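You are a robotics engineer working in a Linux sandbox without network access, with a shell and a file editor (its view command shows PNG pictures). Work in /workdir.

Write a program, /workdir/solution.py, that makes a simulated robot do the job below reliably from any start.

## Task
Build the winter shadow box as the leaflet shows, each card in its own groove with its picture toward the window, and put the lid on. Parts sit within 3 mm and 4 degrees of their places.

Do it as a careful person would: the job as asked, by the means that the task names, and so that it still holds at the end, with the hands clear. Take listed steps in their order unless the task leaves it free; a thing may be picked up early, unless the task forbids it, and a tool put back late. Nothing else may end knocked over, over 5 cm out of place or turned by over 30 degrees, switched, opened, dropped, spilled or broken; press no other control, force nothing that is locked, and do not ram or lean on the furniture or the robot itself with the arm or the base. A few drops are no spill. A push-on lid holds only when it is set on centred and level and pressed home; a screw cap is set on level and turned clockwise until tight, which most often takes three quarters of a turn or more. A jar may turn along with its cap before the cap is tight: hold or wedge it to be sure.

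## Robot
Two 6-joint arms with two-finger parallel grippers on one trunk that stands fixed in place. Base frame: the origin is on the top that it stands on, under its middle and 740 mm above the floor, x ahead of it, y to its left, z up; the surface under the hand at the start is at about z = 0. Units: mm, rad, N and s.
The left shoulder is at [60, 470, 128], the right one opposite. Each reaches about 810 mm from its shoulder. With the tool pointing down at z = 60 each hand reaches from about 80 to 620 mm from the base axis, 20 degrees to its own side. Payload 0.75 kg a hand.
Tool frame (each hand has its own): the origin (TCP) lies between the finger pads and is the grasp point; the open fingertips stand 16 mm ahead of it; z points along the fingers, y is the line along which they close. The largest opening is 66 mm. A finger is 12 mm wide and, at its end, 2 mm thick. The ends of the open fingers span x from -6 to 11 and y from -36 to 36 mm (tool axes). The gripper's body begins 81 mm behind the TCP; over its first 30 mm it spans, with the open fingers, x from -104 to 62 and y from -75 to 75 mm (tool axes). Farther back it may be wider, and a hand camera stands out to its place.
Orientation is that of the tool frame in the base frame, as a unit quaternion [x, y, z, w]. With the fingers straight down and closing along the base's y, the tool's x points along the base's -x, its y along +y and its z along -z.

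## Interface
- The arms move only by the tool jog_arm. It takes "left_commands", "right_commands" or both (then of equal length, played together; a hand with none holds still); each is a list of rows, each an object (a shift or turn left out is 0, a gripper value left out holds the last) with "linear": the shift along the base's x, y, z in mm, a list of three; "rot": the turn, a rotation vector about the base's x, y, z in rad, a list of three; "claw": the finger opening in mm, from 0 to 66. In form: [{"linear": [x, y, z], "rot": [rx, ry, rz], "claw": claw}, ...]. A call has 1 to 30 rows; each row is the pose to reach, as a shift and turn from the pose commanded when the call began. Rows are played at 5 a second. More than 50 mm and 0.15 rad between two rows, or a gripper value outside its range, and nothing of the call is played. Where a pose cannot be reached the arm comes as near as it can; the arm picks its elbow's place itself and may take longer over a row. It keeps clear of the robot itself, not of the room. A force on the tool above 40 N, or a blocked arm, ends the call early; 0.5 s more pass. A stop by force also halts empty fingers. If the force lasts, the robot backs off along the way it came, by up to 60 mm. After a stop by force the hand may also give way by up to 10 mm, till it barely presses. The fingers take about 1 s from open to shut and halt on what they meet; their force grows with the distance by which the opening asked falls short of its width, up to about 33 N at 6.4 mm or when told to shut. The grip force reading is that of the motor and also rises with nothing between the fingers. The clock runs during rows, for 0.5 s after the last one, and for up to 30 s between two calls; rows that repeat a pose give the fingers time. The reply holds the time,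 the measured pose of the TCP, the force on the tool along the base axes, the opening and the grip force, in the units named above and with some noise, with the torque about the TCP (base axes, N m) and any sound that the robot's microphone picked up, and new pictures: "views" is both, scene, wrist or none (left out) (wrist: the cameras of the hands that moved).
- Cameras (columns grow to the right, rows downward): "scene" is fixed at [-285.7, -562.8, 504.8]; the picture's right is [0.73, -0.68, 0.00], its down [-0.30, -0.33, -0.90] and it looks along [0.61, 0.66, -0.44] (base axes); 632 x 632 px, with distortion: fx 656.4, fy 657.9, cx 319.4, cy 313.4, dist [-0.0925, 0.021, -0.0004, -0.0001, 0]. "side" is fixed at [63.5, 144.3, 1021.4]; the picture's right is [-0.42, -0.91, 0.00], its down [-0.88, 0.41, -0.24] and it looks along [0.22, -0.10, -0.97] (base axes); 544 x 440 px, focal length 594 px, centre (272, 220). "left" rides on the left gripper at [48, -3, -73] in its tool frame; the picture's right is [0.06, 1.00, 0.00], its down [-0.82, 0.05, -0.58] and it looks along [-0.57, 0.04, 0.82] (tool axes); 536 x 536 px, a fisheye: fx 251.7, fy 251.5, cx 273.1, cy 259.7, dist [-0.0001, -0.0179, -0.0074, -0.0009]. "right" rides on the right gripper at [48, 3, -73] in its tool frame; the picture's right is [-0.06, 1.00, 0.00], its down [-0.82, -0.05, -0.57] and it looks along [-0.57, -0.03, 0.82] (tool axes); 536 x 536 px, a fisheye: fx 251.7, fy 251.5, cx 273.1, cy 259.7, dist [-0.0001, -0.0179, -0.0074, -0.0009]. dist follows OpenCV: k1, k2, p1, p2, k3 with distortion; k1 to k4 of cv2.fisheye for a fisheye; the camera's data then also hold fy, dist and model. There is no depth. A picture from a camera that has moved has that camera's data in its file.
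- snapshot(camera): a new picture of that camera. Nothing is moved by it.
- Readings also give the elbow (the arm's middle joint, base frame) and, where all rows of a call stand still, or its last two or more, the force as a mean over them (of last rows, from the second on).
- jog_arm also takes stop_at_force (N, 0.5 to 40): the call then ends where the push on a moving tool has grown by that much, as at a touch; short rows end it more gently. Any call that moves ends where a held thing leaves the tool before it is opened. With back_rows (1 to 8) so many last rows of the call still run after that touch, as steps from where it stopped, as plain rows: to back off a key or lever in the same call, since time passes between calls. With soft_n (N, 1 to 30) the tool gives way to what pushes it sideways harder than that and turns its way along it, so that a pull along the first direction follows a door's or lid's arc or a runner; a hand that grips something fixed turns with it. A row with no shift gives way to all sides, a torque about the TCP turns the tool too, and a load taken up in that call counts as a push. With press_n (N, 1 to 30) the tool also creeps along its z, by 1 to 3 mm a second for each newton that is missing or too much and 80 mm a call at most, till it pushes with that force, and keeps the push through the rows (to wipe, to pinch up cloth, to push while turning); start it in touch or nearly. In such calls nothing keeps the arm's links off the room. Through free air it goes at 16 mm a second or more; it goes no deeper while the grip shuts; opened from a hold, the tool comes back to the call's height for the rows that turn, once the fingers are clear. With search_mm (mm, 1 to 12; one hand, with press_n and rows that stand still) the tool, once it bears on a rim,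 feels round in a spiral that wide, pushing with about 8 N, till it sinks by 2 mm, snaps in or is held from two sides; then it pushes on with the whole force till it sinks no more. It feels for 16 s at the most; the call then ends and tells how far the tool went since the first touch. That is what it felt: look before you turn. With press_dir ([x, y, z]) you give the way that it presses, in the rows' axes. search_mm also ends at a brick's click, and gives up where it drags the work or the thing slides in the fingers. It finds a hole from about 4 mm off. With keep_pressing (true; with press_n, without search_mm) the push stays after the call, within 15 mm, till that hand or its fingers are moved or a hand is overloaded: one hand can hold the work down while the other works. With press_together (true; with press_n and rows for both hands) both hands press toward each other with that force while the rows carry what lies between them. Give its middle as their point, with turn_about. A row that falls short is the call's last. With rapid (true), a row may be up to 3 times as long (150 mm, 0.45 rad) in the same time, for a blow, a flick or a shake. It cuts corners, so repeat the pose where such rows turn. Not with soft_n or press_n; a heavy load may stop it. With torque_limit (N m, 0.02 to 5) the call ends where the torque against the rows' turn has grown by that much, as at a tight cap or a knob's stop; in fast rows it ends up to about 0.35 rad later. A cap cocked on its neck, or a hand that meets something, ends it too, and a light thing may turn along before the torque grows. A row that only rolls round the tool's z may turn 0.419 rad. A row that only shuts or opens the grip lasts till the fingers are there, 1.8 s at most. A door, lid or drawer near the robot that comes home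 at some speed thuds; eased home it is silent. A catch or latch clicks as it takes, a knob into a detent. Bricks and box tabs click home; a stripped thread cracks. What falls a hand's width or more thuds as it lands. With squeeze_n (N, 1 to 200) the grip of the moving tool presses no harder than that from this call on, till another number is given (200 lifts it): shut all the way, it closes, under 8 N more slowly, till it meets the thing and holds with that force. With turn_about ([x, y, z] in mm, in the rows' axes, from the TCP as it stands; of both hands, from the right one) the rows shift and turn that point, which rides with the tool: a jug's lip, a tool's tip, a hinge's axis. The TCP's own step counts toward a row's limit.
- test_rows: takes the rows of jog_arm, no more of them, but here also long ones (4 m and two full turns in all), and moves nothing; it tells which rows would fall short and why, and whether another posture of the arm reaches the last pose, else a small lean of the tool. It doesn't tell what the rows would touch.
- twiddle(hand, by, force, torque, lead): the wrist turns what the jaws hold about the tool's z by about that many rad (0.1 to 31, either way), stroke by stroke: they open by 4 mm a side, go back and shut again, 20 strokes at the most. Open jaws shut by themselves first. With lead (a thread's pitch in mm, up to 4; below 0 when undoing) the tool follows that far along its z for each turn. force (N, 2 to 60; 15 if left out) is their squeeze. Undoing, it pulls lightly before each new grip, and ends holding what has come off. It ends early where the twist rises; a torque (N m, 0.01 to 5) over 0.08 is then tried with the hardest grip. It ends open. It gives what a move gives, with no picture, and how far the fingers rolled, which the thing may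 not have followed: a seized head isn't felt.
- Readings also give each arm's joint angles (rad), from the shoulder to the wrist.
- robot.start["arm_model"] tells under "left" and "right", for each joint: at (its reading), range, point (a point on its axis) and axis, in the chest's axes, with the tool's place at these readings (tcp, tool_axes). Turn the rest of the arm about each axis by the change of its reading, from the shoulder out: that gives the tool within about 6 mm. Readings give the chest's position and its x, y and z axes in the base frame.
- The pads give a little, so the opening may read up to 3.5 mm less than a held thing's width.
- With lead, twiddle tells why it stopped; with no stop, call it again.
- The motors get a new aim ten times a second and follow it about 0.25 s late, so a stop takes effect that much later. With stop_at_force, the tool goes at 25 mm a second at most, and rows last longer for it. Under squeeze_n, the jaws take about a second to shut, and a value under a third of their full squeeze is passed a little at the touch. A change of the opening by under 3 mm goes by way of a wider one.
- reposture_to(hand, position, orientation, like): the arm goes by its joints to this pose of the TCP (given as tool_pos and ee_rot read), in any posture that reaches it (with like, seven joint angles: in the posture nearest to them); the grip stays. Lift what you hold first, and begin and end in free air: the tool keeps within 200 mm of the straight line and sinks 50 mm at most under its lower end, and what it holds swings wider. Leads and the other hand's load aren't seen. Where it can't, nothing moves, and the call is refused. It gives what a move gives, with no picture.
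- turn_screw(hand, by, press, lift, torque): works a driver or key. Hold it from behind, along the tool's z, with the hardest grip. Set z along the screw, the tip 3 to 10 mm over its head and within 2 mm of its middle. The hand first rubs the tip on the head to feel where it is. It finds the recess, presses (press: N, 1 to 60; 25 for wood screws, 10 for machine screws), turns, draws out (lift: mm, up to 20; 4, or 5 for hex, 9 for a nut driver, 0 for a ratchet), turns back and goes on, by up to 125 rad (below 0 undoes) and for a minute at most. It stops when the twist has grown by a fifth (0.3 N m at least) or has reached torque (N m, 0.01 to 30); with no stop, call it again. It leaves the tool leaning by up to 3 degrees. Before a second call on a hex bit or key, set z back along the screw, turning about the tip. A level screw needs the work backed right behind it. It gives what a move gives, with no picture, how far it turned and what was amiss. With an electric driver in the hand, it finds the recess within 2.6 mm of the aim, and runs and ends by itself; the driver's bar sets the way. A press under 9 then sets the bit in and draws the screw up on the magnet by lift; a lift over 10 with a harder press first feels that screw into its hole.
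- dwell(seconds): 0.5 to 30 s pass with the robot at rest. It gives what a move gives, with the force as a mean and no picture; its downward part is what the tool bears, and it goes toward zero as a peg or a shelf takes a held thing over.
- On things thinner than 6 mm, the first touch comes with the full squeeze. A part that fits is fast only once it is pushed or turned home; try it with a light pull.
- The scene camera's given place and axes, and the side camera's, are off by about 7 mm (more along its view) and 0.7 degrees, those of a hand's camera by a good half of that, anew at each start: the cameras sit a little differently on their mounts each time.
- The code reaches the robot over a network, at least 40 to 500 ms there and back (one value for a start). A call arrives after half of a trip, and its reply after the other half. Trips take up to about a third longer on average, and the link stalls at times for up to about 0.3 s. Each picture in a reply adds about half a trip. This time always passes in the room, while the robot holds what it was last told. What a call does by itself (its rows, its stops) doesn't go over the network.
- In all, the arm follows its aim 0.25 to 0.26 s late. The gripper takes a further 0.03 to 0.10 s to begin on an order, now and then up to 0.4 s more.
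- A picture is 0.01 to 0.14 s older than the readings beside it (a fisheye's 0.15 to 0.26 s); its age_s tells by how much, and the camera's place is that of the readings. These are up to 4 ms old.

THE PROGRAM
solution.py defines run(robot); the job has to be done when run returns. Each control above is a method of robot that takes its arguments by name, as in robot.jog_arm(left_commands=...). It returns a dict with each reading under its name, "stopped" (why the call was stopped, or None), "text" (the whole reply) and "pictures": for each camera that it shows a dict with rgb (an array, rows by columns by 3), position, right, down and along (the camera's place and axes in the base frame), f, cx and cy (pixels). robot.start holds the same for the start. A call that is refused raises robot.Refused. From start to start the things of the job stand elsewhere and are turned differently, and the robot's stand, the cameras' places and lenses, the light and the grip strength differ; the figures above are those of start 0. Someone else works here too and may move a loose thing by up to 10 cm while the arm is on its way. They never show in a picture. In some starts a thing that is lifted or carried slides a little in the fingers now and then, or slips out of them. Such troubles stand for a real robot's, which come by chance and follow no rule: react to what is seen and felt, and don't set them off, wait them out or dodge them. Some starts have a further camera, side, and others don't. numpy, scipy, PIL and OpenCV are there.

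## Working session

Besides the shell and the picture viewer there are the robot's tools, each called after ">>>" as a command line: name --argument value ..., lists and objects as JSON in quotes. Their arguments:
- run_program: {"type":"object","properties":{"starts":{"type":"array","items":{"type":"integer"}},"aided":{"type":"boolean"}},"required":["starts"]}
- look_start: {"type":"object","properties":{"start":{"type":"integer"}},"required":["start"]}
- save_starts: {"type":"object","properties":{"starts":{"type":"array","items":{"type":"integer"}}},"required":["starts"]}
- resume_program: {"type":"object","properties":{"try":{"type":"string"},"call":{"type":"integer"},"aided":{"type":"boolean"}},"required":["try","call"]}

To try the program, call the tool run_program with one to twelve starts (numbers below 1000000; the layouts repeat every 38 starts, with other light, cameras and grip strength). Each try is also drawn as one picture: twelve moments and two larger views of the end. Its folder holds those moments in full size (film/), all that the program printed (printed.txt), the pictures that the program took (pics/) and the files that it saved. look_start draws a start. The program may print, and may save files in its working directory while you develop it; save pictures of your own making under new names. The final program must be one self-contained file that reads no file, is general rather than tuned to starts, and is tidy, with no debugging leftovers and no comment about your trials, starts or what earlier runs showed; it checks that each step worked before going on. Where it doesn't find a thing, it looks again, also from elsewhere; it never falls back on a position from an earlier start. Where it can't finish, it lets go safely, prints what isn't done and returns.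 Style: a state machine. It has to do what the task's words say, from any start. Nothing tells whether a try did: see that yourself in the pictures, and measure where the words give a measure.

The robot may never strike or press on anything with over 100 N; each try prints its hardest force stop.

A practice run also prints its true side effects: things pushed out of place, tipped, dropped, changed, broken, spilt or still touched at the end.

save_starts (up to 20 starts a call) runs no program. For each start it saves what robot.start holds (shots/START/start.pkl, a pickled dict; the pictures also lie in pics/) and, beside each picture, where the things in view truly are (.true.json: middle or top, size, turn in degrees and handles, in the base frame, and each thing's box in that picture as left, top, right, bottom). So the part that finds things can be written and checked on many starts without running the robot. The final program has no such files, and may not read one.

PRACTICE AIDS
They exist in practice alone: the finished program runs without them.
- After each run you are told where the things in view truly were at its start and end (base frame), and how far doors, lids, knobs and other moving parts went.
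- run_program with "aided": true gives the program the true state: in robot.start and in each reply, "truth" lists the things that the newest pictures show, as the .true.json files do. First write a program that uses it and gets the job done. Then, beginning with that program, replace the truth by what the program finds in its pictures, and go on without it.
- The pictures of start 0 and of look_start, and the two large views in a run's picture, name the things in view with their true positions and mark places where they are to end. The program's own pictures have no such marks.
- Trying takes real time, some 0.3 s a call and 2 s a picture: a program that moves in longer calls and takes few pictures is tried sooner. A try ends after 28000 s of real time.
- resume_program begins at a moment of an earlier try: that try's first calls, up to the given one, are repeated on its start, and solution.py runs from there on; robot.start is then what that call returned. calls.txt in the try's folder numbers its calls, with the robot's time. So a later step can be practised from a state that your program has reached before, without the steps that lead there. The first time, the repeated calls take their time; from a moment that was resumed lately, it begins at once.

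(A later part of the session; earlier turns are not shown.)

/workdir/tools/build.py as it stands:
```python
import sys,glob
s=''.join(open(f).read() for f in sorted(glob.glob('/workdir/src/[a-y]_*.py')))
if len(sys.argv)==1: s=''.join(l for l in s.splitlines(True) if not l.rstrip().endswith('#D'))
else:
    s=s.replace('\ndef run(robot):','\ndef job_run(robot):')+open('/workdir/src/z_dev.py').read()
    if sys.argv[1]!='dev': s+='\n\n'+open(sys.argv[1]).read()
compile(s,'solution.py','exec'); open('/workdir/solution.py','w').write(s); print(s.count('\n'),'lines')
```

```bash
cd /workdir && cat src/g_room.py src/z_dev.py
```

```text
# ------------------------------------------------------------------ finding things and keeping clear of them

FINGER_BALLS = np.array([(3, s * y, z, r) for s in (-1, 1) for y, z, r in ((1, 10, 7), (6, -15, 15))]
                        + [(x, s * 14, -50, 19) for s in (-1, 1) for x in (-16, 11)], float)
BODY_BALLS = np.array([(x, y, -98, 24) for x in (-20, 8) for y in (-56, -20, 20, 56)]
                      + [(53, 0, -86, 18), (-60, 0, -115, 30), (-92, 0, -118, 34), (0, 0, -150, 48), (0, 0, -200, 45)], float)
POST = [(pose(), ((-45, -45, 0), (45, 45, 100))), (pose(100 * Z) @ turn(-18 * DEG * Y), ((-25, -25, 0), (25, 25, 600)))]
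GOOD_FIT, FAIR_FIT, WEAK_FIT = 0.64, 0.5, 0.3


def hand_axes(heading, tilt=0.0, lean=0.0):
    """Fingers down and tilted toward heading, the camera on the side away from it; lean is across that."""
    return turn(heading * Z) @ turn(-tilt * Y) @ turn(lean * X) @ turn(np.pi * Y)


def arm_balls(arm, q, width, load=None):
    """Middles and radii of balls that cover the fingers (tips first), the hand, its load and the forearm."""
    balls = np.vstack([FINGER_BALLS + np.outer(np.sign(FINGER_BALLS[:, 1]), (0, width / 2, 0, 0)), BODY_BALLS])
    if load is not None:
        balls = np.vstack([balls, np.c_[apply(load.pose, load.outline), np.ones(len(load.outline))]])
    T = arm.tool(q)
    elbow = apply(arm.chain.links(q)[3], arm.chain.points[2])
    forearm = np.linspace(apply(T, (0, 0, -WRIST)), elbow, 5)[1:]
    return np.c_[np.vstack([apply(T, balls[:, :3]), forearm]), np.r_[balls[:, 3], [40] * 4]]


def distance_apart(balls, others):
    return (np.linalg.norm(balls[:, None, :3] - others[:, :3], axis=2) - balls[:, None, 3] - others[:, 3]).min()


def distance_to_boxes(balls, boxes):
    distances = []
    for frame, (low, high) in boxes:
        local = apply(inv(frame), balls[:, :3])
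        outside = np.maximum(np.subtract(low, local), np.subtract(local, high))
        distances.append(np.linalg.norm(np.maximum(outside, 0), axis=1) + np.minimum(outside.max(1), 0) - balls[:, 3])
    return np.min(distances)


class Room:
    """The two arms, and the things as far as they have been found."""

    def __init__(self, robot):
        self.belief = Belief()
        self.arms = {side: Arm(robot, side, self.belief) for side in ("left", "right")}
        self.case = Thing("case", case_shape(), (74, 53, RIM), ["rim"])
        self.racks = [Thing("rack", rack_shape([True] * 4), (*RACK[:2], 114), ["top", "block"]) for _ in range(2)]
        self.lid = Thing("lid", lid_shape(), (*LID[:2], KNOB[1]), ["plate"])
        self.things = [self.case, *self.racks, self.lid]

    def other(self, arm):
        return self.arms["right" if arm.side == "left" else "left"]

    # ---- clearance

    def obstacles(self):
        """Boxes round the post, the table, the things, and the leaflet that leans back behind them."""
        found = [t for t in self.things if t.pose is not None]
        boxes = [*POST, (pose(), ((-2000, -2000, -500), (2000, 2000, 0 if len(found) == len(self.things) else 150)))]
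        boxes += [(t.pose, ((-t.size[0], -t.size[1], 0), t.size)) for t in found]
        corners = [apply(t.pose, grid((-1, 1), (-1, 1), [0]) * t.size) for t in found if t is not self.lid]
        corners = np.vstack([[400, 0, 0], *corners])
        foot = pose((corners[:, 0].max() + 12, corners[:, 1].min() - 20, 0))
        return boxes + [(foot @ turn(31 * DEG * Y), ((0, 0, 0), (2000, 2000, 335)))]

    def clearance(self, arm, q, obstacles=None):
        balls = arm_balls(arm, q, arm.width, arm.load)
        other = self.other(arm)
        return min(distance_apart(balls, arm_balls(other, other.q, other.width, other.load)) - 10,
                   distance_to_boxes(balls, obstacles or self.obstacles()))

    def route(self, arm, start, goal, depth=3):
        """Joint readings from start to goal, lifted over whatever is in the way; None if that does not do."""
        obstacles = self.obstacles()
        count = int(np.abs((goal - start) * [16, 16, 14, 9, 9, 8]).max()) + 1
        path = np.linspace(start, goal, count + 1)
        clear = np.array([self.clearance(arm, q, obstacles) for q in path])
        wanted = np.minimum(np.interp(np.arange(count + 1), [0, 2, max(count - 2, 2.1), max(count, 2.2)],
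                                      [clear[0] - 3, 18, 18, clear[-1] - 3]), 18)
        worst = (clear - wanted).argmin()
        if clear[worst] >= wanted[worst] or worst in (0, count):
            return list(path[1:])
        if depth == 0:
            return list(path[1:]) if clear[worst] >= min(4, clear[0] - 3, clear[-1] - 3) else None
        nudges = [(0, -a, b, 0, -c, 0) for a in (0.06, 0.15, 0.3) for b in (-0.1, 0, 0.1, 0.25) for c in (0, 0.2)]
        choices = [path[worst] + nudge for nudge in np.array(nudges) if arm.chain.room(path[worst] + nudge) > 0.03]
        via = max(choices or [path[worst]],
                  key=lambda q: min(self.clearance(arm, q, obstacles), 35) - 20 * np.linalg.norm(q - path[worst]))
        return self.route_via(arm, start, via, goal, depth - 1) if self.clearance(arm, via, obstacles) > 4 else None

    def route_via(self, arm, start, via, goal, depth):
        there = self.route(arm, start, via, depth)
        onward = there and self.route(arm, via, goal, depth)
        return onward and there + onward

    def detour(self, arm, start, goal):
        """A route by way of a roomy place some way from its start or its goal, or None."""
        steps = grid((-1, 0, 1), (-1, 0, 1), (0, 1)) * np.array([120, 240])[:, None, None]
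        vias = (arm.solve(pose(step) @ arm.tool(q), q) for q in (start, goal) for step in steps.reshape(-1, 3))
        vias = [q for q in vias if q is not None and arm.chain.room(q) > 0.03 and self.clearance(arm, q) > 25]
        vias.sort(key=lambda q: np.linalg.norm(q - start) + np.linalg.norm(q - goal))
        return next(filter(None, (self.route_via(arm, start, via, goal, 2) for via in vias)), None)

    def travel(self, arm, goal, claw=None):
        q = arm.solve(goal)
        if q is None or arm.chain.room(q) < 0:
            raise Trouble(f"the {arm.side} arm cannot reach")
        path = self.route(arm, arm.q, q) or self.detour(arm, arm.q, q)
        if path is None:
            raise Trouble(f"the {arm.side} arm has no free way")
        arm.follow(path, claw)

    def park(self, arm):
        out = 1 if arm.side == "left" else -1
        goal = pose((250, 500 * out, 330)) @ hand_axes(0, 10 * DEG)
        if np.linalg.norm(gap(arm.tool(), goal)[:3]) > 60:
            self.travel(arm, goal)

    def rise(self, arm):
        """Lifts the hand and its load straight up till they are over all things, or as far as the arm reaches."""
        balls = arm_balls(arm, arm.q, arm.width, arm.load)[:-4]
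        for height in np.arange(150 - (balls[:, 2] - balls[:, 3]).min(), 3, -10):
            if arm.room(raised(arm.tool(), height)) > 0.02:
                return arm.go(raised(arm.tool(), height), pace=8, learn=False)

    def is_free(self, arm, goal):
        q = arm.solve(goal)
        return q is not None and arm.chain.room(q) > 0.1 and self.clearance(arm, q) > 25

    def vantage(self, arm, point, distance, headings, tilts=(0, 12, 25, 40)):
        """A free pose from which the arm's camera has point in the middle of its open view."""
        for tilt in tilts:
            for heading in headings:
                away = unit((point - arm.chain.shoulder) * [1, 1, 0])
                axes = turn(np.cross(away, Z) * tilt * DEG) @ hand_axes(heading)
                goal = pose(point - apply(axes, arm.mount[:3, 3] + [-0.08 * distance, 0, distance])) @ axes
                if self.is_free(arm, goal):
                    return goal
        return None

    def face_views(self, arm, card):
        """Free poses, each unlike the others, from which the arm's camera sees a card's front or back."""
        middle, goals = apply(card, CARD_HEIGHT / 2 * Z), []
        for skew, distance, tilt, way, side in grid((20, 35, 45, 55, 62), (190, 250), (60, 48, 36), (1, -1), (1, -1)):
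            axes = hand_axes(yaw_of(card) + (90 * side + way * skew) * DEG, tilt * DEG)
            goal = pose(middle - apply(axes, arm.mount[:3, 3] + [-0.14 * distance, 0, distance])) @ axes
            if all(np.linalg.norm(gap(goal, other)[3:]) > 0.35 for other in goals) and self.is_free(arm, goal):
                goals.append(goal)
        return goals

    # ---- looking

    def calibrate_hand(self, arm):
        """Finds where the camera sits on the hand, from the fingers in its picture."""
        fit = best_fit(arm.snapshot(), finger_shape(arm.width), inv(arm.mount), np.zeros(0),
                       spread(3, 0.3, about=arm.mount[:3, 3]))
        print('  fingers', round(fit.score, 2), to_six(inv(arm.mount) @ inv(fit.pose))[:3]) #D
        if fit.score > FAIR_FIT:
            arm.mount = inv(fit.pose)

    def blockers(self, arm, thing):
        """Boxes that may hide the thing from the arm's camera."""
        to_camera = inv(arm.camera())
        boxes = [(to_camera @ t.pose, t.shape.boxes) for t in self.things if t.pose is not None and t is not thing]
        return boxes + [(to_camera @ a.tool() @ a.load.pose, a.load.boxes) for a in self.arms.values()
                        if a.load is not None and a.load is not thing]

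    def match(self, arm, thing, pic, slid):
        """The fit of a thing within slid mm of its last place, unless one farther off is clearly better."""
        expected, _, covariance = self.belief.expect(arm, thing)
        best = None
        for mm in (slid, 6.0, None):
            if mm is None:
                fit = self.search(arm, pic, thing, thing.pose[:2, 3], 130)
            else:
                loose = 2 * covariance + variances((mm, mm, 0.3), (0.1, 0.1, 0.4 * mm))
                fit = best_fit(pic, thing.shape, expected, thing.modes, np.linalg.inv(loose), self.blockers(arm, thing))
            if best is None or fit is not None and fit.score > best.score + 0.05 and evidence(fit.support) > evidence(best.support):
                best = fit
            if best.score > GOOD_FIT:
                break
        return best

    def track(self, arm, thing, pic, slid=1.0):
        """Measures a thing at its last place; None if it does not show there."""
        fit = self.match(arm, thing, pic, slid)
        self.belief.loosen(thing, 0.1, 0.03)
        moved = np.linalg.norm(gap(thing.pose, arm.camera() @ fit.pose)[:2])
        sudden = self.belief.surprise(arm, thing, fit) > 25
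        if fit.score < FAIR_FIT or sudden and moved > 15:
            print(f'  no {thing.name}: {fit.score:.2f} moved {moved:.0f}'); dev_fit(thing.name, fit, thing.shape) #D
            return None
        if sudden:
            self.belief.loosen(thing, 3 + moved, 1 + 0.5 * moved)
        self.belief.learn(arm, thing, fit)
        return fit

    def measure(self, arm, thing, pic):
        """Tracks a thing; one that is not there counts as lost."""
        fit = self.track(arm, thing, pic)
        if fit is None:
            raise thing.lost()
        return fit

    def put(self, thing, T):
        """Takes in a thing at the pose at which a hand has it."""
        thing.pose = T
        self.belief.enter(thing, variances(3, 1.5))

    def search(self, arm, pic, thing, centre, radius):
        """The best fit of a thing anywhere within radius of centre, or None."""
        camera, fits = arm.camera(), []
        before = thing.last if thing.pose is None else thing.pose
        for level, floor in product(thing.levels(), thing.floors):
            pivot = pose((0, 0, level[0].a[2]))
            for _, place in sweep(pic, raised(camera, -floor), level, centre, radius, np.arange(0, 180, 4) * DEG):
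                place = raised(place, floor)
                beneath = [t.size[2] for t in self.things
                           if t is not thing and t.pose is not None and np.linalg.norm(gap(t.pose, place)[:2]) < 90]
                if abs(max(beneath, default=0) - floor) > 10:
                    continue
                H = adjoint(inv(pivot)) @ self.belief.sensitivity(arm, place)
                unsure = np.sqrt(np.diag(H @ self.belief.covariance @ H.T))
                tilt = np.hypot(unsure[3:5] / DEG, 0.8)
                information = spread((3, 3, np.hypot(unsure[2], 2)), (*tilt, 2), about=pivot[:3, 3])
                for T in (place, place @ turn(np.pi * Z)):
                    if before is None or T[:3, 0] @ before[:3, 0] > 0:
                        fits.append(best_fit(pic, thing.shape, inv(camera) @ T, 0 * thing.modes, information,
                                             self.blockers(arm, thing)))
        return max(fits, key=lambda fit: fit.score, default=None)

    def view_pose(self, arm, thing, distance, headings=None, aside=(0, 0)):
        """A pose from which the arm's camera sees the thing, or None."""
        point = apply(thing.pose, (*aside, 0.7 * thing.size[2]))
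        now = yaw_of(arm.tool()) + np.pi
        if headings is None:
            headings = sorted(yaw_of(thing.pose) + np.pi / 2 * np.arange(4), key=lambda h: -np.cos(h - now))
        goals = (self.vantage(arm, point, scale * distance, headings) for scale in (1, 1.25, 1.6))
        return next((goal for goal in goals if goal is not None), None)

    def viewer(self, thing, distance, first):
        """The arm that can look at the thing, first if that can; the other is parked."""
        arm = first if self.view_pose(first, thing, distance) is not None else self.other(first)
        self.park(self.other(arm))
        return arm

    def view(self, arm, thing, distance, headings=None, aside=(0, 0)):
        """Takes the arm's camera to where it sees the thing, and a picture from there."""
        goal = self.view_pose(arm, thing, distance, headings, aside)
        if goal is None:
            raise Trouble(f"the {arm.side} arm cannot get a view of the {thing.name}")
        self.travel(arm, goal)
        return arm.picture()

    def load_seen(self, arm, pic, holder):
        """The fit, in the base frame, of what a hand holds; it may have swivelled between the pads."""
        load, hand = holder.load, inv(arm.camera()) @ holder.tool()
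        lever, blockers = adjoint(load.pose), self.blockers(arm, load)
        information = lever.T @ spread(*load.play, about=PAD) @ lever
        fits = {angle: best_fit(pic, load.shape, hand @ about(PAD, angle * DEG * Y) @ load.pose, np.zeros(0), information, blockers)
                for angle in (0, 7, -7, 14, -14, 21, -21, 28)}
        fit = fits[max(fits, key=lambda angle: fits[angle].score - 0.002 * abs(angle))]
        print('  load fit', round(fit.score, 2)); dev_fit('load', fit, load.shape) #D
        return fit._replace(pose=arm.camera() @ fit.pose)

    def discover(self, arm, pic, thing, centre, radius):
        """Looks for a thing in the picture, and keeps the find only if a closer look bears it out."""
        fit = self.search(arm, pic, thing, centre, radius)
        if fit is None or not convincing(thing, fit):
            return False
        memory = self.belief.remember()
        self.belief.place(arm, thing, fit)
        try:
            if self.track(arm, thing, self.view(arm, thing, 230), 3.0):
                return True
        except Stopped:
            raise
        except Trouble:
            pass
        self.belief.recall(memory, thing)
        return False

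    def scan(self, arm, spots, wanted):
        """Looks down at one spot after another until the wanted things are found."""
        for spot in spots:
            again = True
            while again and any(t.pose is None for t in wanted):
                out = -np.pi / 2 if arm.side == "left" else np.pi / 2
                goal = self.vantage(arm, np.array([*spot, 60.0]), 340, (out, 0.6 * out, 0))
                if goal is None:
                    break
                self.travel(arm, goal)
                pic, q, again = arm.picture(), arm.q.copy(), False
                for thing in wanted:
                    if thing.pose is None and not again:
                        again = self.discover(arm, pic, thing, spot, 220)
                        if (arm.q != q).any():
                            break


def convincing(thing, fit):
    matched, shown = fit.support.get("knob", (0, 0))
    return fit.score > 0.56 and (thing.name != "lid" or matched > 0.5 * shown > 0)


# ---- development only
import pickle, time, traceback
np.set_printoptions(suppress=True, precision=2, linewidth=200)
LOG = []
shout = print
TRACE = open('trace.txt', 'w')
def print(*a): shout(*a, file=TRACE, flush=True)
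def dev_shape(sh): return dict(points=sh.points, along=sh.along, bright=sh.bright, tags=sh.tags, index=sh.index, modes=sh.modes, boxes=sh.boxes, mode_spread=sh.mode_spread, facing=sh.facing)
ARMS = {}; ROOM = []
_room = Room.__init__
def room_init(self, robot):
    _room(self, robot); ROOM.append(self)
    LOG.append(dict(kind='start', start={k: v for k, v in robot.start.items() if k != 'pictures'}, pictures={s: robot.start['pictures'][s] for s in ('left', 'right')}))
Room.__init__ = room_init
def tagged(f):
    def g(*a): s = f(*a); s.args = a; return s
    return g
case_shape, rack_shape = tagged(case_shape), tagged(rack_shape)
def dev_state():
    r = ROOM[0]; b = r.belief; al = [r.case, *r.racks, r.lid]
    return dict(cov=b.covariance.copy(), errors={k: v.copy() for k, v in b.errors.items()}, slots={(al.index(k) if k in al else k): v for k, v in b.slots.items()},
                things=[(t.pose, t.last, t.modes, t.size, getattr(t.shape, 'args', None), t in r.things) for t in al],
                arms={s: (a.q.copy(), a.width, a.mount, None if a.load is None else (a.load.pose, 'card' if a.load.boxes[0, 1, 1] < 2 else 'lid', a.load.corner)) for s, a in r.arms.items()})
_init = Arm.__init__
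def init(self, robot, side, belief): _init(self, robot, side, belief); ARMS[side] = self
Arm.__init__ = init
_snap = Arm.snapshot
def snap(self):
    reply = self.robot.jog_arm(**{self.side + "_commands": [{"linear": [0, 0, 0]}]}, views="wrist"); self.read(reply)
    d = reply["pictures"][self.side]; pic = Picture(d); pic.n = len([l for l in LOG if l['kind'] == 'pic'])
    LOG.append(dict(kind='pic', n=pic.n, side=self.side, t=reply['t'], q=self.q.copy(), width=self.width, mount=self.mount, tool=self.tool(),
                    data={k: v for k, v in d.items() if k != 'rgb'}, png=cv2.imencode('.png', pic.rgb)[1], truth=reply.get('truth'), state=dev_state(),
                    load=None if self.load is None else self.load.pose, tools={k: (a.tool(), a.width) for k, a in ARMS.items()}))
    return pic
Arm.snapshot = snap
_best = best_fit
def best_fit(pic, shape, start, modes, information, blockers=()):
    f = _best(pic, shape, start, modes, information, blockers); pic.last = (shape, start, modes, information, blockers); return f
_learn = Belief.learn
def learn(self, arm, thing, fit):
    T = self.expect(arm, thing)[0]; before = thing.pose; sur = self.surprise(arm, thing, fit)
    _learn(self, arm, thing, fit)
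    n = len([l for l in LOG if l['kind'] == 'pic']) - 1
    top = pose((0, 0, thing.size[2]))
    print(f'  pic{n} {arm.side[0]} {thing.name} {fit.score:.2f} miss', to_six(inv(T @ top) @ fit.pose @ top) * [1, 1, 1, 57, 57, 57], f'sur {sur:.0f} at', thing.pose[:3, 3].round(1), round(yaw_of(thing.pose) / DEG, 1), fit.modes.round(1) if len(fit.modes) else '')
    LOG.append(dict(kind='fit', n=n, name=thing.name, fit=tuple(fit), expected=T, shape=dev_shape(thing.shape), pose=thing.pose))
Belief.learn = learn
def dev_fit(name, fit, shape):
    LOG.append(dict(kind='fit', n=len([l for l in LOG if l['kind'] == 'pic']) - 1, name=name, fit=tuple(fit), expected=None, shape=dev_shape(shape), pose=None))
_play = Arm.play
def play(self, aims, claw=None, **o):
    q0 = self.q.copy()
    try: _play(self, aims, claw, **o)
    finally: LOG.append(dict(kind='move', side=self.side, q0=q0, q=self.q.copy(), aim=np.array(aims[-1]), rows=len(aims), width=self.width, tool=self.tool(), command=self.command, read=self.read_pose))
Arm.play = play
def run(robot):
    t0 = time.process_time()
    try: (experiment if 'experiment' in globals() else job_run)(robot)
    except Exception: print(traceback.format_exc()); shout(traceback.format_exc()[-160:])
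    pickle.dump(LOG, open('log.pkl', 'wb'))
    T = open('trace.txt').read()
    shout(T.splitlines()[-1][:60], '| push', T.count('== push_card'), 'insp', T.count('== inspect_card'), 'back', T.count('== back_out'), 'HO', T.count('== hand_over'), 'setbacks', [l[9:70] for l in T.splitlines() if l.startswith('setback')])
def dev_drop(job, arm, card): pass
```

```bash
cd /workdir && sed -n 1,330p src/j_job.py
```

```text
# ------------------------------------------------------------------ the job

SPOTS = [(280, 180), (280, 360), (280, 0), (170, 200), (400, 200), (170, 0), (400, 0), (170, 380), (400, 380)]
ENTRY_TRIES = (0, 0, 0.9, -0.9, 1.7, -1.7)
AIM = np.array([0.8, 0.35, 1.3, 0.8, 0.5, 0.22])
LID_AIM = np.array([0.8, 0.8, 1.0, 0.5, 0.5, 0.4])
MAX_SETBACKS, MAX_INSPECTIONS = 8, 5
Errand = namedtuple("Errand", "arm base place")


class Job:
    """The state machine. A state does one step, checks it, and returns the next state."""

    def __init__(self, robot):
        self.room = Room(robot)
        self.left, self.right = self.room.arms.values()
        self.case, self.lid = self.room.case, self.room.lid
        self.faced, self.stock, self.linked = False, None, False
        self.placed, self.closed = 0, False
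        self.taken, self.stray = False, None
        self.holds, self.setter, self.errand = [], None, None
        self.setbacks = self.inspections = self.misses = self.pushes = 0

    def run(self):
        state = self.wake
        while state is not None:
            try:
                print('==', state.__name__, self.placed) #D
                state = state()
            except Trouble as trouble:
                self.note(trouble)
                state = self.finish if isinstance(trouble, Stuck) or self.setbacks > MAX_SETBACKS else self.recover

    def note(self, trouble):
        print(f"setback: {trouble}")
        self.setbacks += 1

    @property
    def card(self):
        return list(CARDS)[self.placed]

    def slot(self):
        """Where the card stands: in its slot, or as it was found after a fall."""
        rack, k = self.stock[self.card]
        return rack.pose @ (pose((0, SLOTS[k], SLOT_FLOOR)) if self.stray is None else self.stray)

    def seat(self):
        return self.case.pose @ pose((0, GROOVES[self.placed], FLOOR))

    def choose(self):
        """The state that fits what is known and what is held."""
        if any(thing.pose is None for thing in self.room.things):
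            return self.find
        if not self.faced:
            return self.find_window
        if self.stock is None:
            return self.sort_cards
        if not self.linked:
            return self.link_arms
        if self.holds:
            return self.carry_card
        if self.setter is not None:
            return self.check_card
        if self.placed < len(CARDS):
            return self.find_card if self.taken else self.pick_card
        if self.lid not in self.room.things:
            return self.carry_lid
        return self.check_lid if self.lid_on_case() else self.pick_lid

    def recover(self):
        for arm in (self.left, self.right):
            self.room.rise(arm)
            if not arm.in_step:
                arm.wake()
        return self.choose

    # ---- survey

    def wake(self):
        for arm in (self.left, self.right):
            arm.wake()
            self.room.calibrate_hand(arm)
        return self.choose

    def find(self):
        room = self.room
        for arm, things in ((self.left, [self.case, *room.racks]), (self.right, room.things), (self.left, room.things)):
            wanted = [thing for thing in things if thing.pose is None]
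            if wanted and (arm.load is None or self.holds):
                out = 1 if arm is self.left else -1
                room.park(room.other(arm))
                room.scan(arm, [t.last[:2, 3] for t in wanted if t.last is not None] + [(x, out * y) for x, y in SPOTS], wanted)
        missing = [thing.name for thing in room.things if thing.pose is None]
        if missing:
            raise Trouble("cannot find the " + ", the ".join(missing))
        return self.choose

    def find_window(self):
        """Looks at both long sides of the case to tell which has the window."""
        room, arm, votes = self.room, self.left, 0
        room.park(self.right)
        for side in (1, -1):
            yaw = yaw_of(self.case.pose)
            pic = room.view(arm, self.case, 200, [yaw, yaw + np.pi], aside=(0, 110 * side))
            fit = room.measure(arm, self.case, pic)
            turned = assess(pic, self.case.shape, fit.pose @ turn(np.pi * Z), fit.modes, room.blockers(arm, self.case))
            votes += evidence(fit.support) - evidence(turned)
        print('  votes', round(votes)) #D
        if abs(votes) < 15:
            raise Trouble("cannot tell the case's window from its back")
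        if votes < 0:
            room.belief.turn_round(self.case)
        self.faced = True
        return self.choose

    def sort_cards(self):
        """Tells the cards apart by the colours of their fronts; their backs are grey."""
        room, arm, misfits = self.room, self.left, []
        room.park(self.right)
        for rack in room.racks:
            if np.sin(yaw_of(rack.pose)) > 0:
                room.belief.turn_round(rack)
            for _ in range(2):
                yaw = yaw_of(rack.pose)
                pic = room.view(arm, rack, 170, [yaw, yaw + np.pi], aside=(0, -125))
                misfit = tone_misfits(pic, rack, room.measure(arm, rack, pic))
                if len(set(misfit.argmin(1))) > 2:
                    break
                room.belief.turn_round(rack)
            misfits.append(misfit)
        misfits = np.vstack(misfits)
        places, cards = linear_sum_assignment(misfits)
        print('  cards', cards, misfits[places, cards]) #D
        if misfits[places, cards].max() > 0.3:
            raise Trouble("cannot tell the cards apart")
        self.stock = {list(CARDS)[card]: (room.racks[place // 4], place % 4) for place, card in zip(places, cards)}
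        return self.choose

    def link_arms(self):
        """Shows the right hand's camera what the left one has measured, so that the two arms agree."""
        room, arm = self.room, self.right
        room.park(self.left)
        for thing in (self.case, min(room.racks, key=lambda rack: rack.pose[1, 3])):
            goal = room.view_pose(arm, thing, 230)
            if goal is not None:
                room.travel(arm, goal)
                room.measure(arm, thing, arm.picture())
        self.linked = True
        return self.choose

    # ---- cards

    def stocked(self, rack):
        """Which slots of a rack hold cards that have not been touched."""
        untouched = list(CARDS)[self.placed + (self.taken or self.stray is not None):]
        return [any(self.stock[card] == (rack, k) for card in untouched) for k in range(len(SLOTS))]

    def pick_card(self):
        room, plan = self.room, Planner(self.room)
        rack, k = self.stock[self.card]
        others = [(rack.pose, box) for box in rack.shape.boxes]
        holds = [h for h in plan.holds(TOP_GRIPS + SIDE_GRIPS) if plan.can_pick(h, self.slot())
                 and (self.stray is None or fingers_clear(self.slot() @ grip_pose(h.grip), others))]
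        holds = plan.chain(holds, self.seat())
        print('  ', self.card, [(h.arm.side, *h.grip) for h in holds]) #D
        arm, grip = holds[0]
        G, look = grip_pose(grip), room.measure
        room.park(room.other(arm))
        if grip in SIDE_GRIPS:
            room.measure(arm, rack, room.view(arm, rack, 200))
            look = room.track
        room.travel(arm, self.slot() @ pose((grip.depth + HOVER) * Z) @ G, claw=18)
        look(arm, rack, arm.picture())
        arm.go(self.slot() @ pose((grip.depth + 9) * Z) @ G)
        look(arm, rack, arm.picture())
        card = self.slot() @ pose((0, 0.5 * rack.modes[k], 0))
        arm.go(card @ G, pace=6)
        arm.settle(card, inv(G), (1.5, 2.5, 1.5, 1.2, 0.7, 0.7))
        arm.grip(0)
        print('  width', arm.width, arm.miss(card, inv(G))) #D
        if not holds_card(arm):
            arm.grip(18)
            self.taken = self.stray is not None
            raise Trouble(f"missed the {self.card} card")
        arm.load, self.holds, self.taken = Load("card", in_grip(inv(arm.tool()) @ card, inv(G))), holds, True
        arm.load.corner = 0.0 if self.stray is None else np.inf
        rack.shape = rack_shape(self.stocked(rack))
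        arm.go(raised(arm.tool(), 20), pace=5, learn=False)
        dev_drop(self, arm, card) #D
        arm.go(plan.aloft(holds[0], raised(card, 140), 0.02))
        return self.carry_card

    def check_grip(self, arm):
        if not holds_card(arm):
            arm.load, self.holds = None, []
            raise Trouble(f"the {self.card} card slipped out")

    def find_card(self):
        """Looks for a card that has slipped out. It can be taken again if it still stands in or on its rack."""
        room, (rack, k) = self.room, self.stock[self.card]
        arm, sights = room.viewer(rack, 200, self.left), []
        for x, y in ((0, -60), (0, 60), (50, 0), (-50, 0)):
            goal = room.view_pose(arm, rack, 210, aside=(x, SLOTS[k] + y))
            if goal is not None:
                room.travel(arm, goal, claw=66)
                pic = arm.picture()
                fit = room.measure(arm, rack, pic)
                pic.leave_out(rack.shape.strokes(fit.pose, fit.modes))
                sights.append((pic, fit.pose, room.blockers(arm, None)))
        score, self.stray = fallen_card(sights, self.stocked(rack), k)
        print('  stray', round(score, 2), to_six(self.stray) * [1, 1, 1, 57, 57, 57]) #D
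        if score < WEAK_FIT:
            raise Stuck(f"the {self.card} card does not stand where it can be taken again")
        self.taken = False
        return self.pick_card

    def carry_card(self):
        arm = self.holds[0].arm
        self.check_grip(arm)
        plan, self.setter = Planner(self.room), None
        if len(self.holds) == 1 and not plan.can_seat(self.holds[0], self.seat(), 0.03):
            self.holds = plan.chain(self.holds, self.seat())
        if len(self.holds) > 1:
            return self.hand_over
        self.room.park(self.room.other(arm))
        self.room.travel(arm, plan.aloft(self.holds[0], raised(self.seat(), 130), 0.03))
        return self.approach_case

    def hand_over(self):
        room, plan = self.room, Planner(self.room)
        (giver, _), (taker, grip) = self.holds[:2]
        G = grip_pose(grip)
        room.park(taker)
        room.travel(giver, plan.meeting(*self.holds[:2]) @ inv(giver.load.pose))
        self.check_grip(giver)
        card = self.see_card(plan.side_views(self.holds[1], giver.tool() @ giver.load.pose), claw=20)
        if hands_apart(Hold(giver, grip_of(in_grip(inv(giver.tool()) @ card, giver.load.pose))), self.holds[1]) < 8:
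            self.regard(card)
            return self.carry_card
        taker.go(card @ pose((grip.depth + 18) * Z) @ G)
        taker.go(card @ G, pace=6)
        taker.settle(card, inv(G), (1.2, 1.2, 1.2, 1, 0.6, 0.7))
        taker.grip(0)
        print('  width', taker.width, taker.miss(card, inv(G))) #D
        if not holds_card(taker):
            taker.grip(20)
            taker.go(backed(taker.tool(), 40))
            raise Trouble("the second hand missed the card")
        taker.load = Load("card", in_grip(inv(taker.tool()) @ card, inv(G)))
        self.holds, giver.load = self.holds[1:], None
        giver.grip(16)
        giver.go(backed(giver.tool(), 40))
        return self.carry_card

    def see_card(self, views, claw):
        """The pose of the held card, as the free hand sees it from the first of the views that shows it well."""
        room, holder, fits = self.room, self.holds[0].arm, []
        arm = room.other(holder)
        for goal in views[:3]:
            room.travel(arm, goal, claw)
            pic = arm.picture()
            if len(self.holds) == 1:
                room.track(arm, self.case, pic)
            fits.append(room.load_seen(arm, pic, holder))
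            if fits[-1].score > FAIR_FIT:
                break
        best = max(fits, key=lambda fit: fit.score, default=None)
        if best is None or best.score < WEAK_FIT:
            raise Trouble("cannot make out the card in the other hand")
        return best.pose

    def regard(self, card):
        """Takes in the pose at which the held card was seen, and where its far corner shows now."""
        arm = self.holds[0].arm
        print('  in hand', to_six(inv(arm.load.pose @ pose(91 * Z)) @ inv(arm.tool()) @ card @ pose(91 * Z)) * [1, 1, 1, 57, 57, 57]) #D
        arm.load = Load("card", in_grip(inv(arm.tool()) @ card, arm.load.pose))
        self.holds = [Hold(arm, grip_of(arm.load.pose))]
        self.inspections += 1
        ends = far_corner(arm.picture(), inv(arm.mount) @ arm.load.pose, self.holds[0].grip.end)
        print('  grip', np.array(self.holds[0].grip), 'corner', ends) #D
        plain = ends is not None and ends[1] - ends[0] < 8 and abs(ends.mean()) < 12
        arm.load.corner = ends.mean() if plain and self.inspections < MAX_INSPECTIONS else None

    def slipped(self, pic, pixels):
        """Whether the held card's far corner has left its place in the picture by more than so many pixels."""
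        arm, grip = self.holds[0]
        if arm.load.corner is None:
            return False
        ends = far_corner(pic, inv(arm.mount) @ arm.load.pose, grip.end)
        print('  corner', ends, arm.load.corner) #D
        return ends is None or not ends[0] - pixels <= arm.load.corner <= ends[1] + pixels

    def inspect_card(self):
        """The free hand looks at the card's face, to measure how it lies in the fingers."""
        room, holder = self.room, self.holds[0].arm
        room.rise(holder)
        self.check_grip(holder)
        self.regard(self.see_card(room.face_views(room.other(holder), holder.tool() @ holder.load.pose), claw=66))
        room.rise(holder)
        return self.carry_card

    def entry(self, height, gap, dip):
        """The card dipped toward the camera's end, that far over its seat and with that gap to the wall there."""
        end = self.holds[0].grip.end
        gap += max(RIM - FLOOR - height, 0) * np.tan(dip * DEG)
        return dipped(self.seat() @ pose((end * (0.5 - gap), ENTRY_TRIES[self.misses], height)), end, dip)

    def watch(self, pixels):
        """Measures the case from the hand with the card; tells whether the card still lies as it did."""
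        arm = self.holds[0].arm
        self.check_grip(arm)
        pic = arm.picture()
        self.room.measure(arm, self.case, pic)
        return not self.slipped(pic, pixels)

    def approach_case(self):
        """Brings one lower corner of the card just inside the rim, over its groove."""
        arm = self.holds[0].arm
        for place in ((118, 4, 4.5), (108.5, 3.5, 4.3)):
            if not self.watch(1):
                return self.inspect_card
            arm.go(self.entry(*place) @ inv(arm.load.pose), pace=6)
        arm.settle(self.entry(108, 3, 4.3), arm.load.pose, (1.5, 1, 1.3, 1, 0.6, 0.5))
        return self.touch_wall

    def touch_wall(self):
        """Feels for the wall with that corner, which tells exactly where the corner is."""
        arm, grip = self.holds[0]
```

```bash
cd /workdir && sed -n 331,620p src/j_job.py
```

```text
        arm.go(self.entry(108, -2, 4.3) @ inv(arm.load.pose), pace=2.5, learn=False)
        self.room.belief.loosen(self.case, 1.5, 0.7)
        if not self.watch(3):
            return self.inspect_card
        corner = apply(inv(self.seat()) @ arm.tool() @ arm.load.pose, (grip.end * CARD_HALF, 0, 0))
        beyond = grip.end * corner[0] + max(RIM - FLOOR - corner[2], 0) * np.tan(4.3 * DEG) - WALL_IN[0]
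        print('  beyond', round(beyond, 1), corner) #D
        if beyond > 0:
            arm.load.pose = arm.load.pose @ pose(-grip.end * beyond * X)
        return self.aim_card

    def aim_card(self):
        """Lines the card up with both of its grooves."""
        arm = self.holds[0].arm
        for _ in range(3):
            aim = self.entry(108, 0.2, 4.3)
            print('  aim', arm.miss(aim, arm.load.pose)) #D
            if (np.abs(arm.miss(aim, arm.load.pose)) < 1.5 * AIM).all():
                break
            arm.settle(aim, arm.load.pose, AIM)
            if not self.watch(3):
                return self.inspect_card
        return self.enter_card

    def descend(self, *places):
        """Lowers the card through the places; tells how far the hand stays above the last."""
        arm = self.holds[0].arm
        cards = [self.entry(*place) for place in places]
        arm.go(*(card @ inv(arm.load.pose) for card in cards), pace=4.5, learn=False)
        print('  lowered', places[-1][0], arm.miss(cards[-1], arm.load.pose), arm.force) #D
        return -arm.miss(cards[-1], arm.load.pose)[2]

    def enter_card(self):
        """Sets that corner against the wall and into the groove, and levels the card into the groove opposite."""
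        self.setter = self.holds[0]
        lag = self.descend((105, -1.2, 4.2), (100, -1.2, 3), (92, 0, 1.2))
        if lag > 6 or self.slipped(self.holds[0].arm.picture(), 5):
            return self.back_out
        return self.lower_card

    def back_out(self):
        self.room.rise(self.holds[0].arm)
        self.room.belief.loosen(self.case, 1, 0.5)
        self.misses = (self.misses + 1) % len(ENTRY_TRIES)
        if self.misses == 0:
            raise Trouble(f"the {self.card} card does not go into its groove")
        return self.inspect_card

    def lower_card(self):
        """Runs the card down its grooves as far as the fingers have room, and lets it slide home."""
        arm, grip = self.holds[0]
        by_wall = self.placed in (0, len(CARDS) - 1)
        release = grip.depth + 5 + 0.15 * abs(grip.tilt) if by_wall else max(5, grip.depth - 7)
        for place in ((70, 0.1, 0.6), (45, 0.3, 0.3), (release, 0.5, 0)):
            if self.descend(place) > 9:
                return self.back_out
        arm.grip(4)
        self.room.belief.loosen(self.case, 1, 0.5)
        arm.load, self.holds = None, []
        arm.go(raised(arm.tool(), 40 - release), pace=6)
        return self.check_card

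    def check_card(self):
        """Looks along the card's top edge to see that it is down; pushes it down if that does not show."""
        arm, grip = self.setter
        self.case.shape = case_shape(self.placed + 1)
        self.room.park(self.room.other(arm))
        self.room.travel(arm, raised(self.seat(), 48) @ grip_pose(grip), claw=18)
        pic = arm.picture()
        self.room.measure(arm, self.case, pic)
        ends = far_corner(pic, inv(arm.camera()) @ self.seat(), grip.end)
        print('  seated', ends) #D
        high = ends is not None and ends[0] > 3
        if self.pushes < 2 and (high or ends is None and self.pushes == 0):
            return self.push_card
        if high:
            raise Stuck(f"the {self.card} card does not go down in its groove")
        self.placed, self.setter, self.taken, self.stray = self.placed + 1, None, False, None
        self.setbacks = self.inspections = self.misses = self.pushes = 0
        if self.placed == len(CARDS):
            for rack in self.room.racks:
                rack.size = RACK
        return self.choose

    def push_card(self):
        arm, grip = self.setter
        touch = self.seat() @ grip_pose(grip._replace(depth=0))
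        self.pushes += 1
        arm.grip(0)
        arm.settle(raised(touch, 25), np.eye(4), (2, 0.8, 2, 1, 1, 1))
        arm.go(raised(touch, -2), pace=3, learn=False)
        arm.go(raised(touch, 25), pace=6)
        return self.check_card

    # ---- lid

    def lid_seats(self):
        return [raised(self.case.pose, RIM - PLUG) @ turn(half * np.pi * Z) for half in (0, 1)]

    def lid_on_case(self):
        return self.lid.pose[2, 3] > RIM / 2

    def pick_lid(self):
        """Takes the lid by its knob: for the case, or else for an empty rack from where it can be taken anew."""
        room, plan, arms = self.room, Planner(self.room), [self.left, self.right]
        base, move = self.case, None if self.lid_on_case() else plan.lid_move(self.lid.pose, self.lid_seats(), arms)
        for rack in room.racks:
            if move is None:
                tops = [raised(rack.pose, RACK[2]) @ turn(k * np.pi / 2 * Z) for k in range(4)]
                tops = [top for top in tops if plan.lid_move(top, self.lid_seats(), arms)]
                base, move = rack, plan.lid_move(self.lid.pose, tops, arms)
        if move is None:
            raise Trouble("no grip takes the lid to the case")
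        arm, G, goal = move
        print('  lid', arm.side, round(np.arccos(min(1, -G[2, 2])) / DEG), base.name) #D
        self.errand = Errand(arm, base, inv(base.pose) @ goal)
        room.park(room.other(arm))
        room.travel(arm, self.lid_goal(45 if base is self.case else 110) @ G)
        room.measure(arm, base, arm.picture())
        room.travel(arm, raised(self.lid.pose, max(140 - self.lid.pose[2, 3], 45)) @ G, claw=44)
        room.measure(arm, self.lid, arm.picture())
        arm.go(raised(self.lid.pose, 30) @ G)
        room.measure(arm, self.lid, arm.picture())
        arm.go(self.lid.pose @ G, pace=6)
        arm.settle(self.lid.pose, inv(G), (1.2, 1.2, 1.5, 0.8, 0.8, 1.5))
        arm.grip(0)
        print('  width', arm.width) #D
        if not holds_knob(arm):
            arm.grip(44)
            raise Trouble("missed the lid's knob")
        held = inv(arm.tool()) @ self.lid.pose
        arm.load = Load("lid", pose(-apply(held, KNOB[1] * Z)[1] * Y) @ held)
        room.things.remove(self.lid)
        self.lid.floors = (0, RACK[2], RIM - PLUG / 2)
        arm.go(raised(arm.tool(), 15), pace=5, learn=False)
        room.rise(arm)
        return self.carry_lid

    def lid_goal(self, height):
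        return raised(self.errand.base.pose @ self.errand.place, height)

    def leave_lid(self):
        """Takes in that the lid is no longer in the hand."""
        arm = self.errand.arm
        self.room.put(self.lid, arm.tool() @ arm.load.pose)
        self.room.things.append(self.lid)
        arm.load = None

    def check_knob(self):
        if not holds_knob(self.errand.arm):
            self.leave_lid()
            raise self.lid.lost()

    def watch_lid(self):
        """Measures how the lid hangs in the fingers."""
        arm = self.errand.arm
        self.check_knob()
        fit = self.room.load_seen(arm, arm.picture(), arm)
        print('  lid in hand', to_six(inv(arm.tool() @ arm.load.pose) @ fit.pose) * [1, 1, 1, 57, 57, 57]) #D
        if fit.score > FAIR_FIT:
            arm.load.pose = inv(arm.tool()) @ fit.pose

    def carry_lid(self):
        arm, base, _ = self.errand
        self.check_knob()
        self.room.park(self.room.other(arm))
        self.room.travel(arm, self.lid_goal(40) @ inv(arm.load.pose))
        self.watch_lid()
        return self.seat_lid if base is self.case else self.lay_lid

    def lay_lid(self):
        """Lays the lid down flat, away from the case."""
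        arm = self.errand.arm
        arm.go(self.lid_goal(9) @ inv(arm.load.pose), pace=6)
        arm.go(self.lid_goal(-1) @ inv(arm.load.pose), pace=3, learn=False)
        self.release_lid()
        return self.choose

    def release_lid(self):
        arm = self.errand.arm
        arm.grip(44)
        self.leave_lid()
        arm.go(raised(arm.tool(), 35), pace=8)

    def seat_lid(self):
        """Dips one corner of the lid into the case, slides it against both walls there, and levels the lid."""
        arm = self.errand.arm

        def lid_at(corner, *place):
            return canted(self.lid_goal(0), corner, *place)

        corners = [c for c in grid((1, -1), (1, -1)) if arm.room(lid_at(c, 0, 0, 1) @ inv(arm.load.pose)) > 0.05] or [np.ones(2)]
        corner = corners[-self.setbacks % len(corners)]
        arm.go(lid_at(corner, 16, 3, 1) @ inv(arm.load.pose), pace=8)
        self.watch_lid()
        arm.settle(lid_at(corner, 10, 3, 1), arm.load.pose, LID_AIM)
        print('  aim', corner, arm.miss(lid_at(corner, 10, 3, 1), arm.load.pose)) #D
        self.room.belief.loosen(self.case, 4, 2)
        for places in (((2.8, 3, 1), (2.8, -4.5, 1)), ((1.5, -4.5, 0.5), (0, -3.5, 0), (-1, 0, 0))):
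            arm.go(*(lid_at(corner, *place) @ inv(arm.load.pose) for place in places), pace=2, learn=False)
            print('  down', arm.miss(lid_at(corner, *places[-1]), arm.load.pose), arm.force) #D
        return self.press_lid

    def press_lid(self):
        """Presses the lid home, and lets go only if it bears at the height of its seat."""
        arm = self.errand.arm
        arm.go(self.lid_goal(-8) @ inv(arm.load.pose), pace=3, learn=False)
        self.watch_lid()
        heights = self.lid_heights(arm.tool() @ arm.load.pose)
        print('  pressed', heights, arm.force) #D
        if not -5.5 < heights.mean() < 3 or np.ptp(heights) > 12:
            self.errand = Errand(arm, self.lid, np.eye(4))
            raise Trouble("the lid does not go into the case")
        arm.go(self.lid_goal(0) @ inv(arm.load.pose), pace=3, learn=False)
        self.release_lid()
        return self.choose

    def lid_heights(self, lid):
        """How far the corners of the lid at this pose stand over their seats."""
        return apply(inv(self.case.pose) @ lid, grid((-1, 1), (-1, 1), [0]) * LID)[:, 2] - (RIM - PLUG)

    def check_lid(self):
        """Looks down on the lid to see that none of its corners stands proud."""
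        room = self.room
        arm = room.viewer(self.lid, 160, self.errand.arm)
        room.put(self.lid, self.lid.pose)
        room.measure(arm, self.lid, room.view(arm, self.lid, 160))
        print('  lid on case', self.lid_heights(self.lid.pose)) #D
        self.closed = self.lid_heights(self.lid.pose).max() < 3.5
        if not self.closed:
            self.note(Trouble("the lid is not home"))
        return self.finish if self.closed or self.setbacks > MAX_SETBACKS else self.pick_lid

    # ---- the end

    def resting_places(self):
        """Where what is held could be set down: a card in a free slot, the lid where it lay."""
        if not self.holds:
            return [self.lid.pose]
        return [rack.pose @ pose((0, SLOTS[k], SLOT_FLOOR)) @ turn(half * np.pi * Z)
                for rack in self.room.racks if rack.pose is not None
                for k, stocked in enumerate(self.stocked(rack)) if not stocked for half in (0, 1)]

    def set_down(self, arm):
        """Takes the arm's load over a resting place if it can, lowers it till it bears, and lets go."""
        with suppress(Trouble):
            self.room.rise(arm)
            plan, G = Planner(self.room), inv(arm.load.pose)
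            for place in self.resting_places():
                if plan.can(arm, place @ G, raised(place, 140) @ G):
                    self.room.travel(arm, raised(place, 140) @ G)
                    arm.go(raised(place, 18) @ G, pace=8)
                    arm.settle(raised(place, 16), arm.load.pose, AIM)
                    break
        with suppress(Trouble):
            goal = arm.tool()
            while gap(goal, arm.tool())[2] < 5 and apply(goal @ arm.load.pose, arm.load.outline)[:, 2].min() > -3:
                goal = raised(goal, -5)
                arm.go(goal, pace=3, learn=False)
        with suppress(Trouble):
            arm.load = None
            arm.grip(arm.width + 16)

    def finish(self):
        """Frees the hands, takes them clear, and tells what is not done."""
        for arm in (self.left, self.right):
            if arm.load is not None:
                self.set_down(arm)
            with suppress(Trouble):
                self.room.rise(arm)
                self.room.park(arm)
        undone = [f"the {card} card" for card in list(CARDS)[self.placed:]] + ["the lid"] * (not self.closed)
        print("Not done: " + ", ".join(undone) if undone else "The shadow box is built and closed.")
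        return None


def holds_card(arm):
    return 0.5 < arm.width < 3


def holds_knob(arm):
    return 17 < arm.width < 28


def run(robot):
    Job(robot).run()
```

```bash
cd /workdir && python3 tools/build.py dev
```

```text
2153 lines
```

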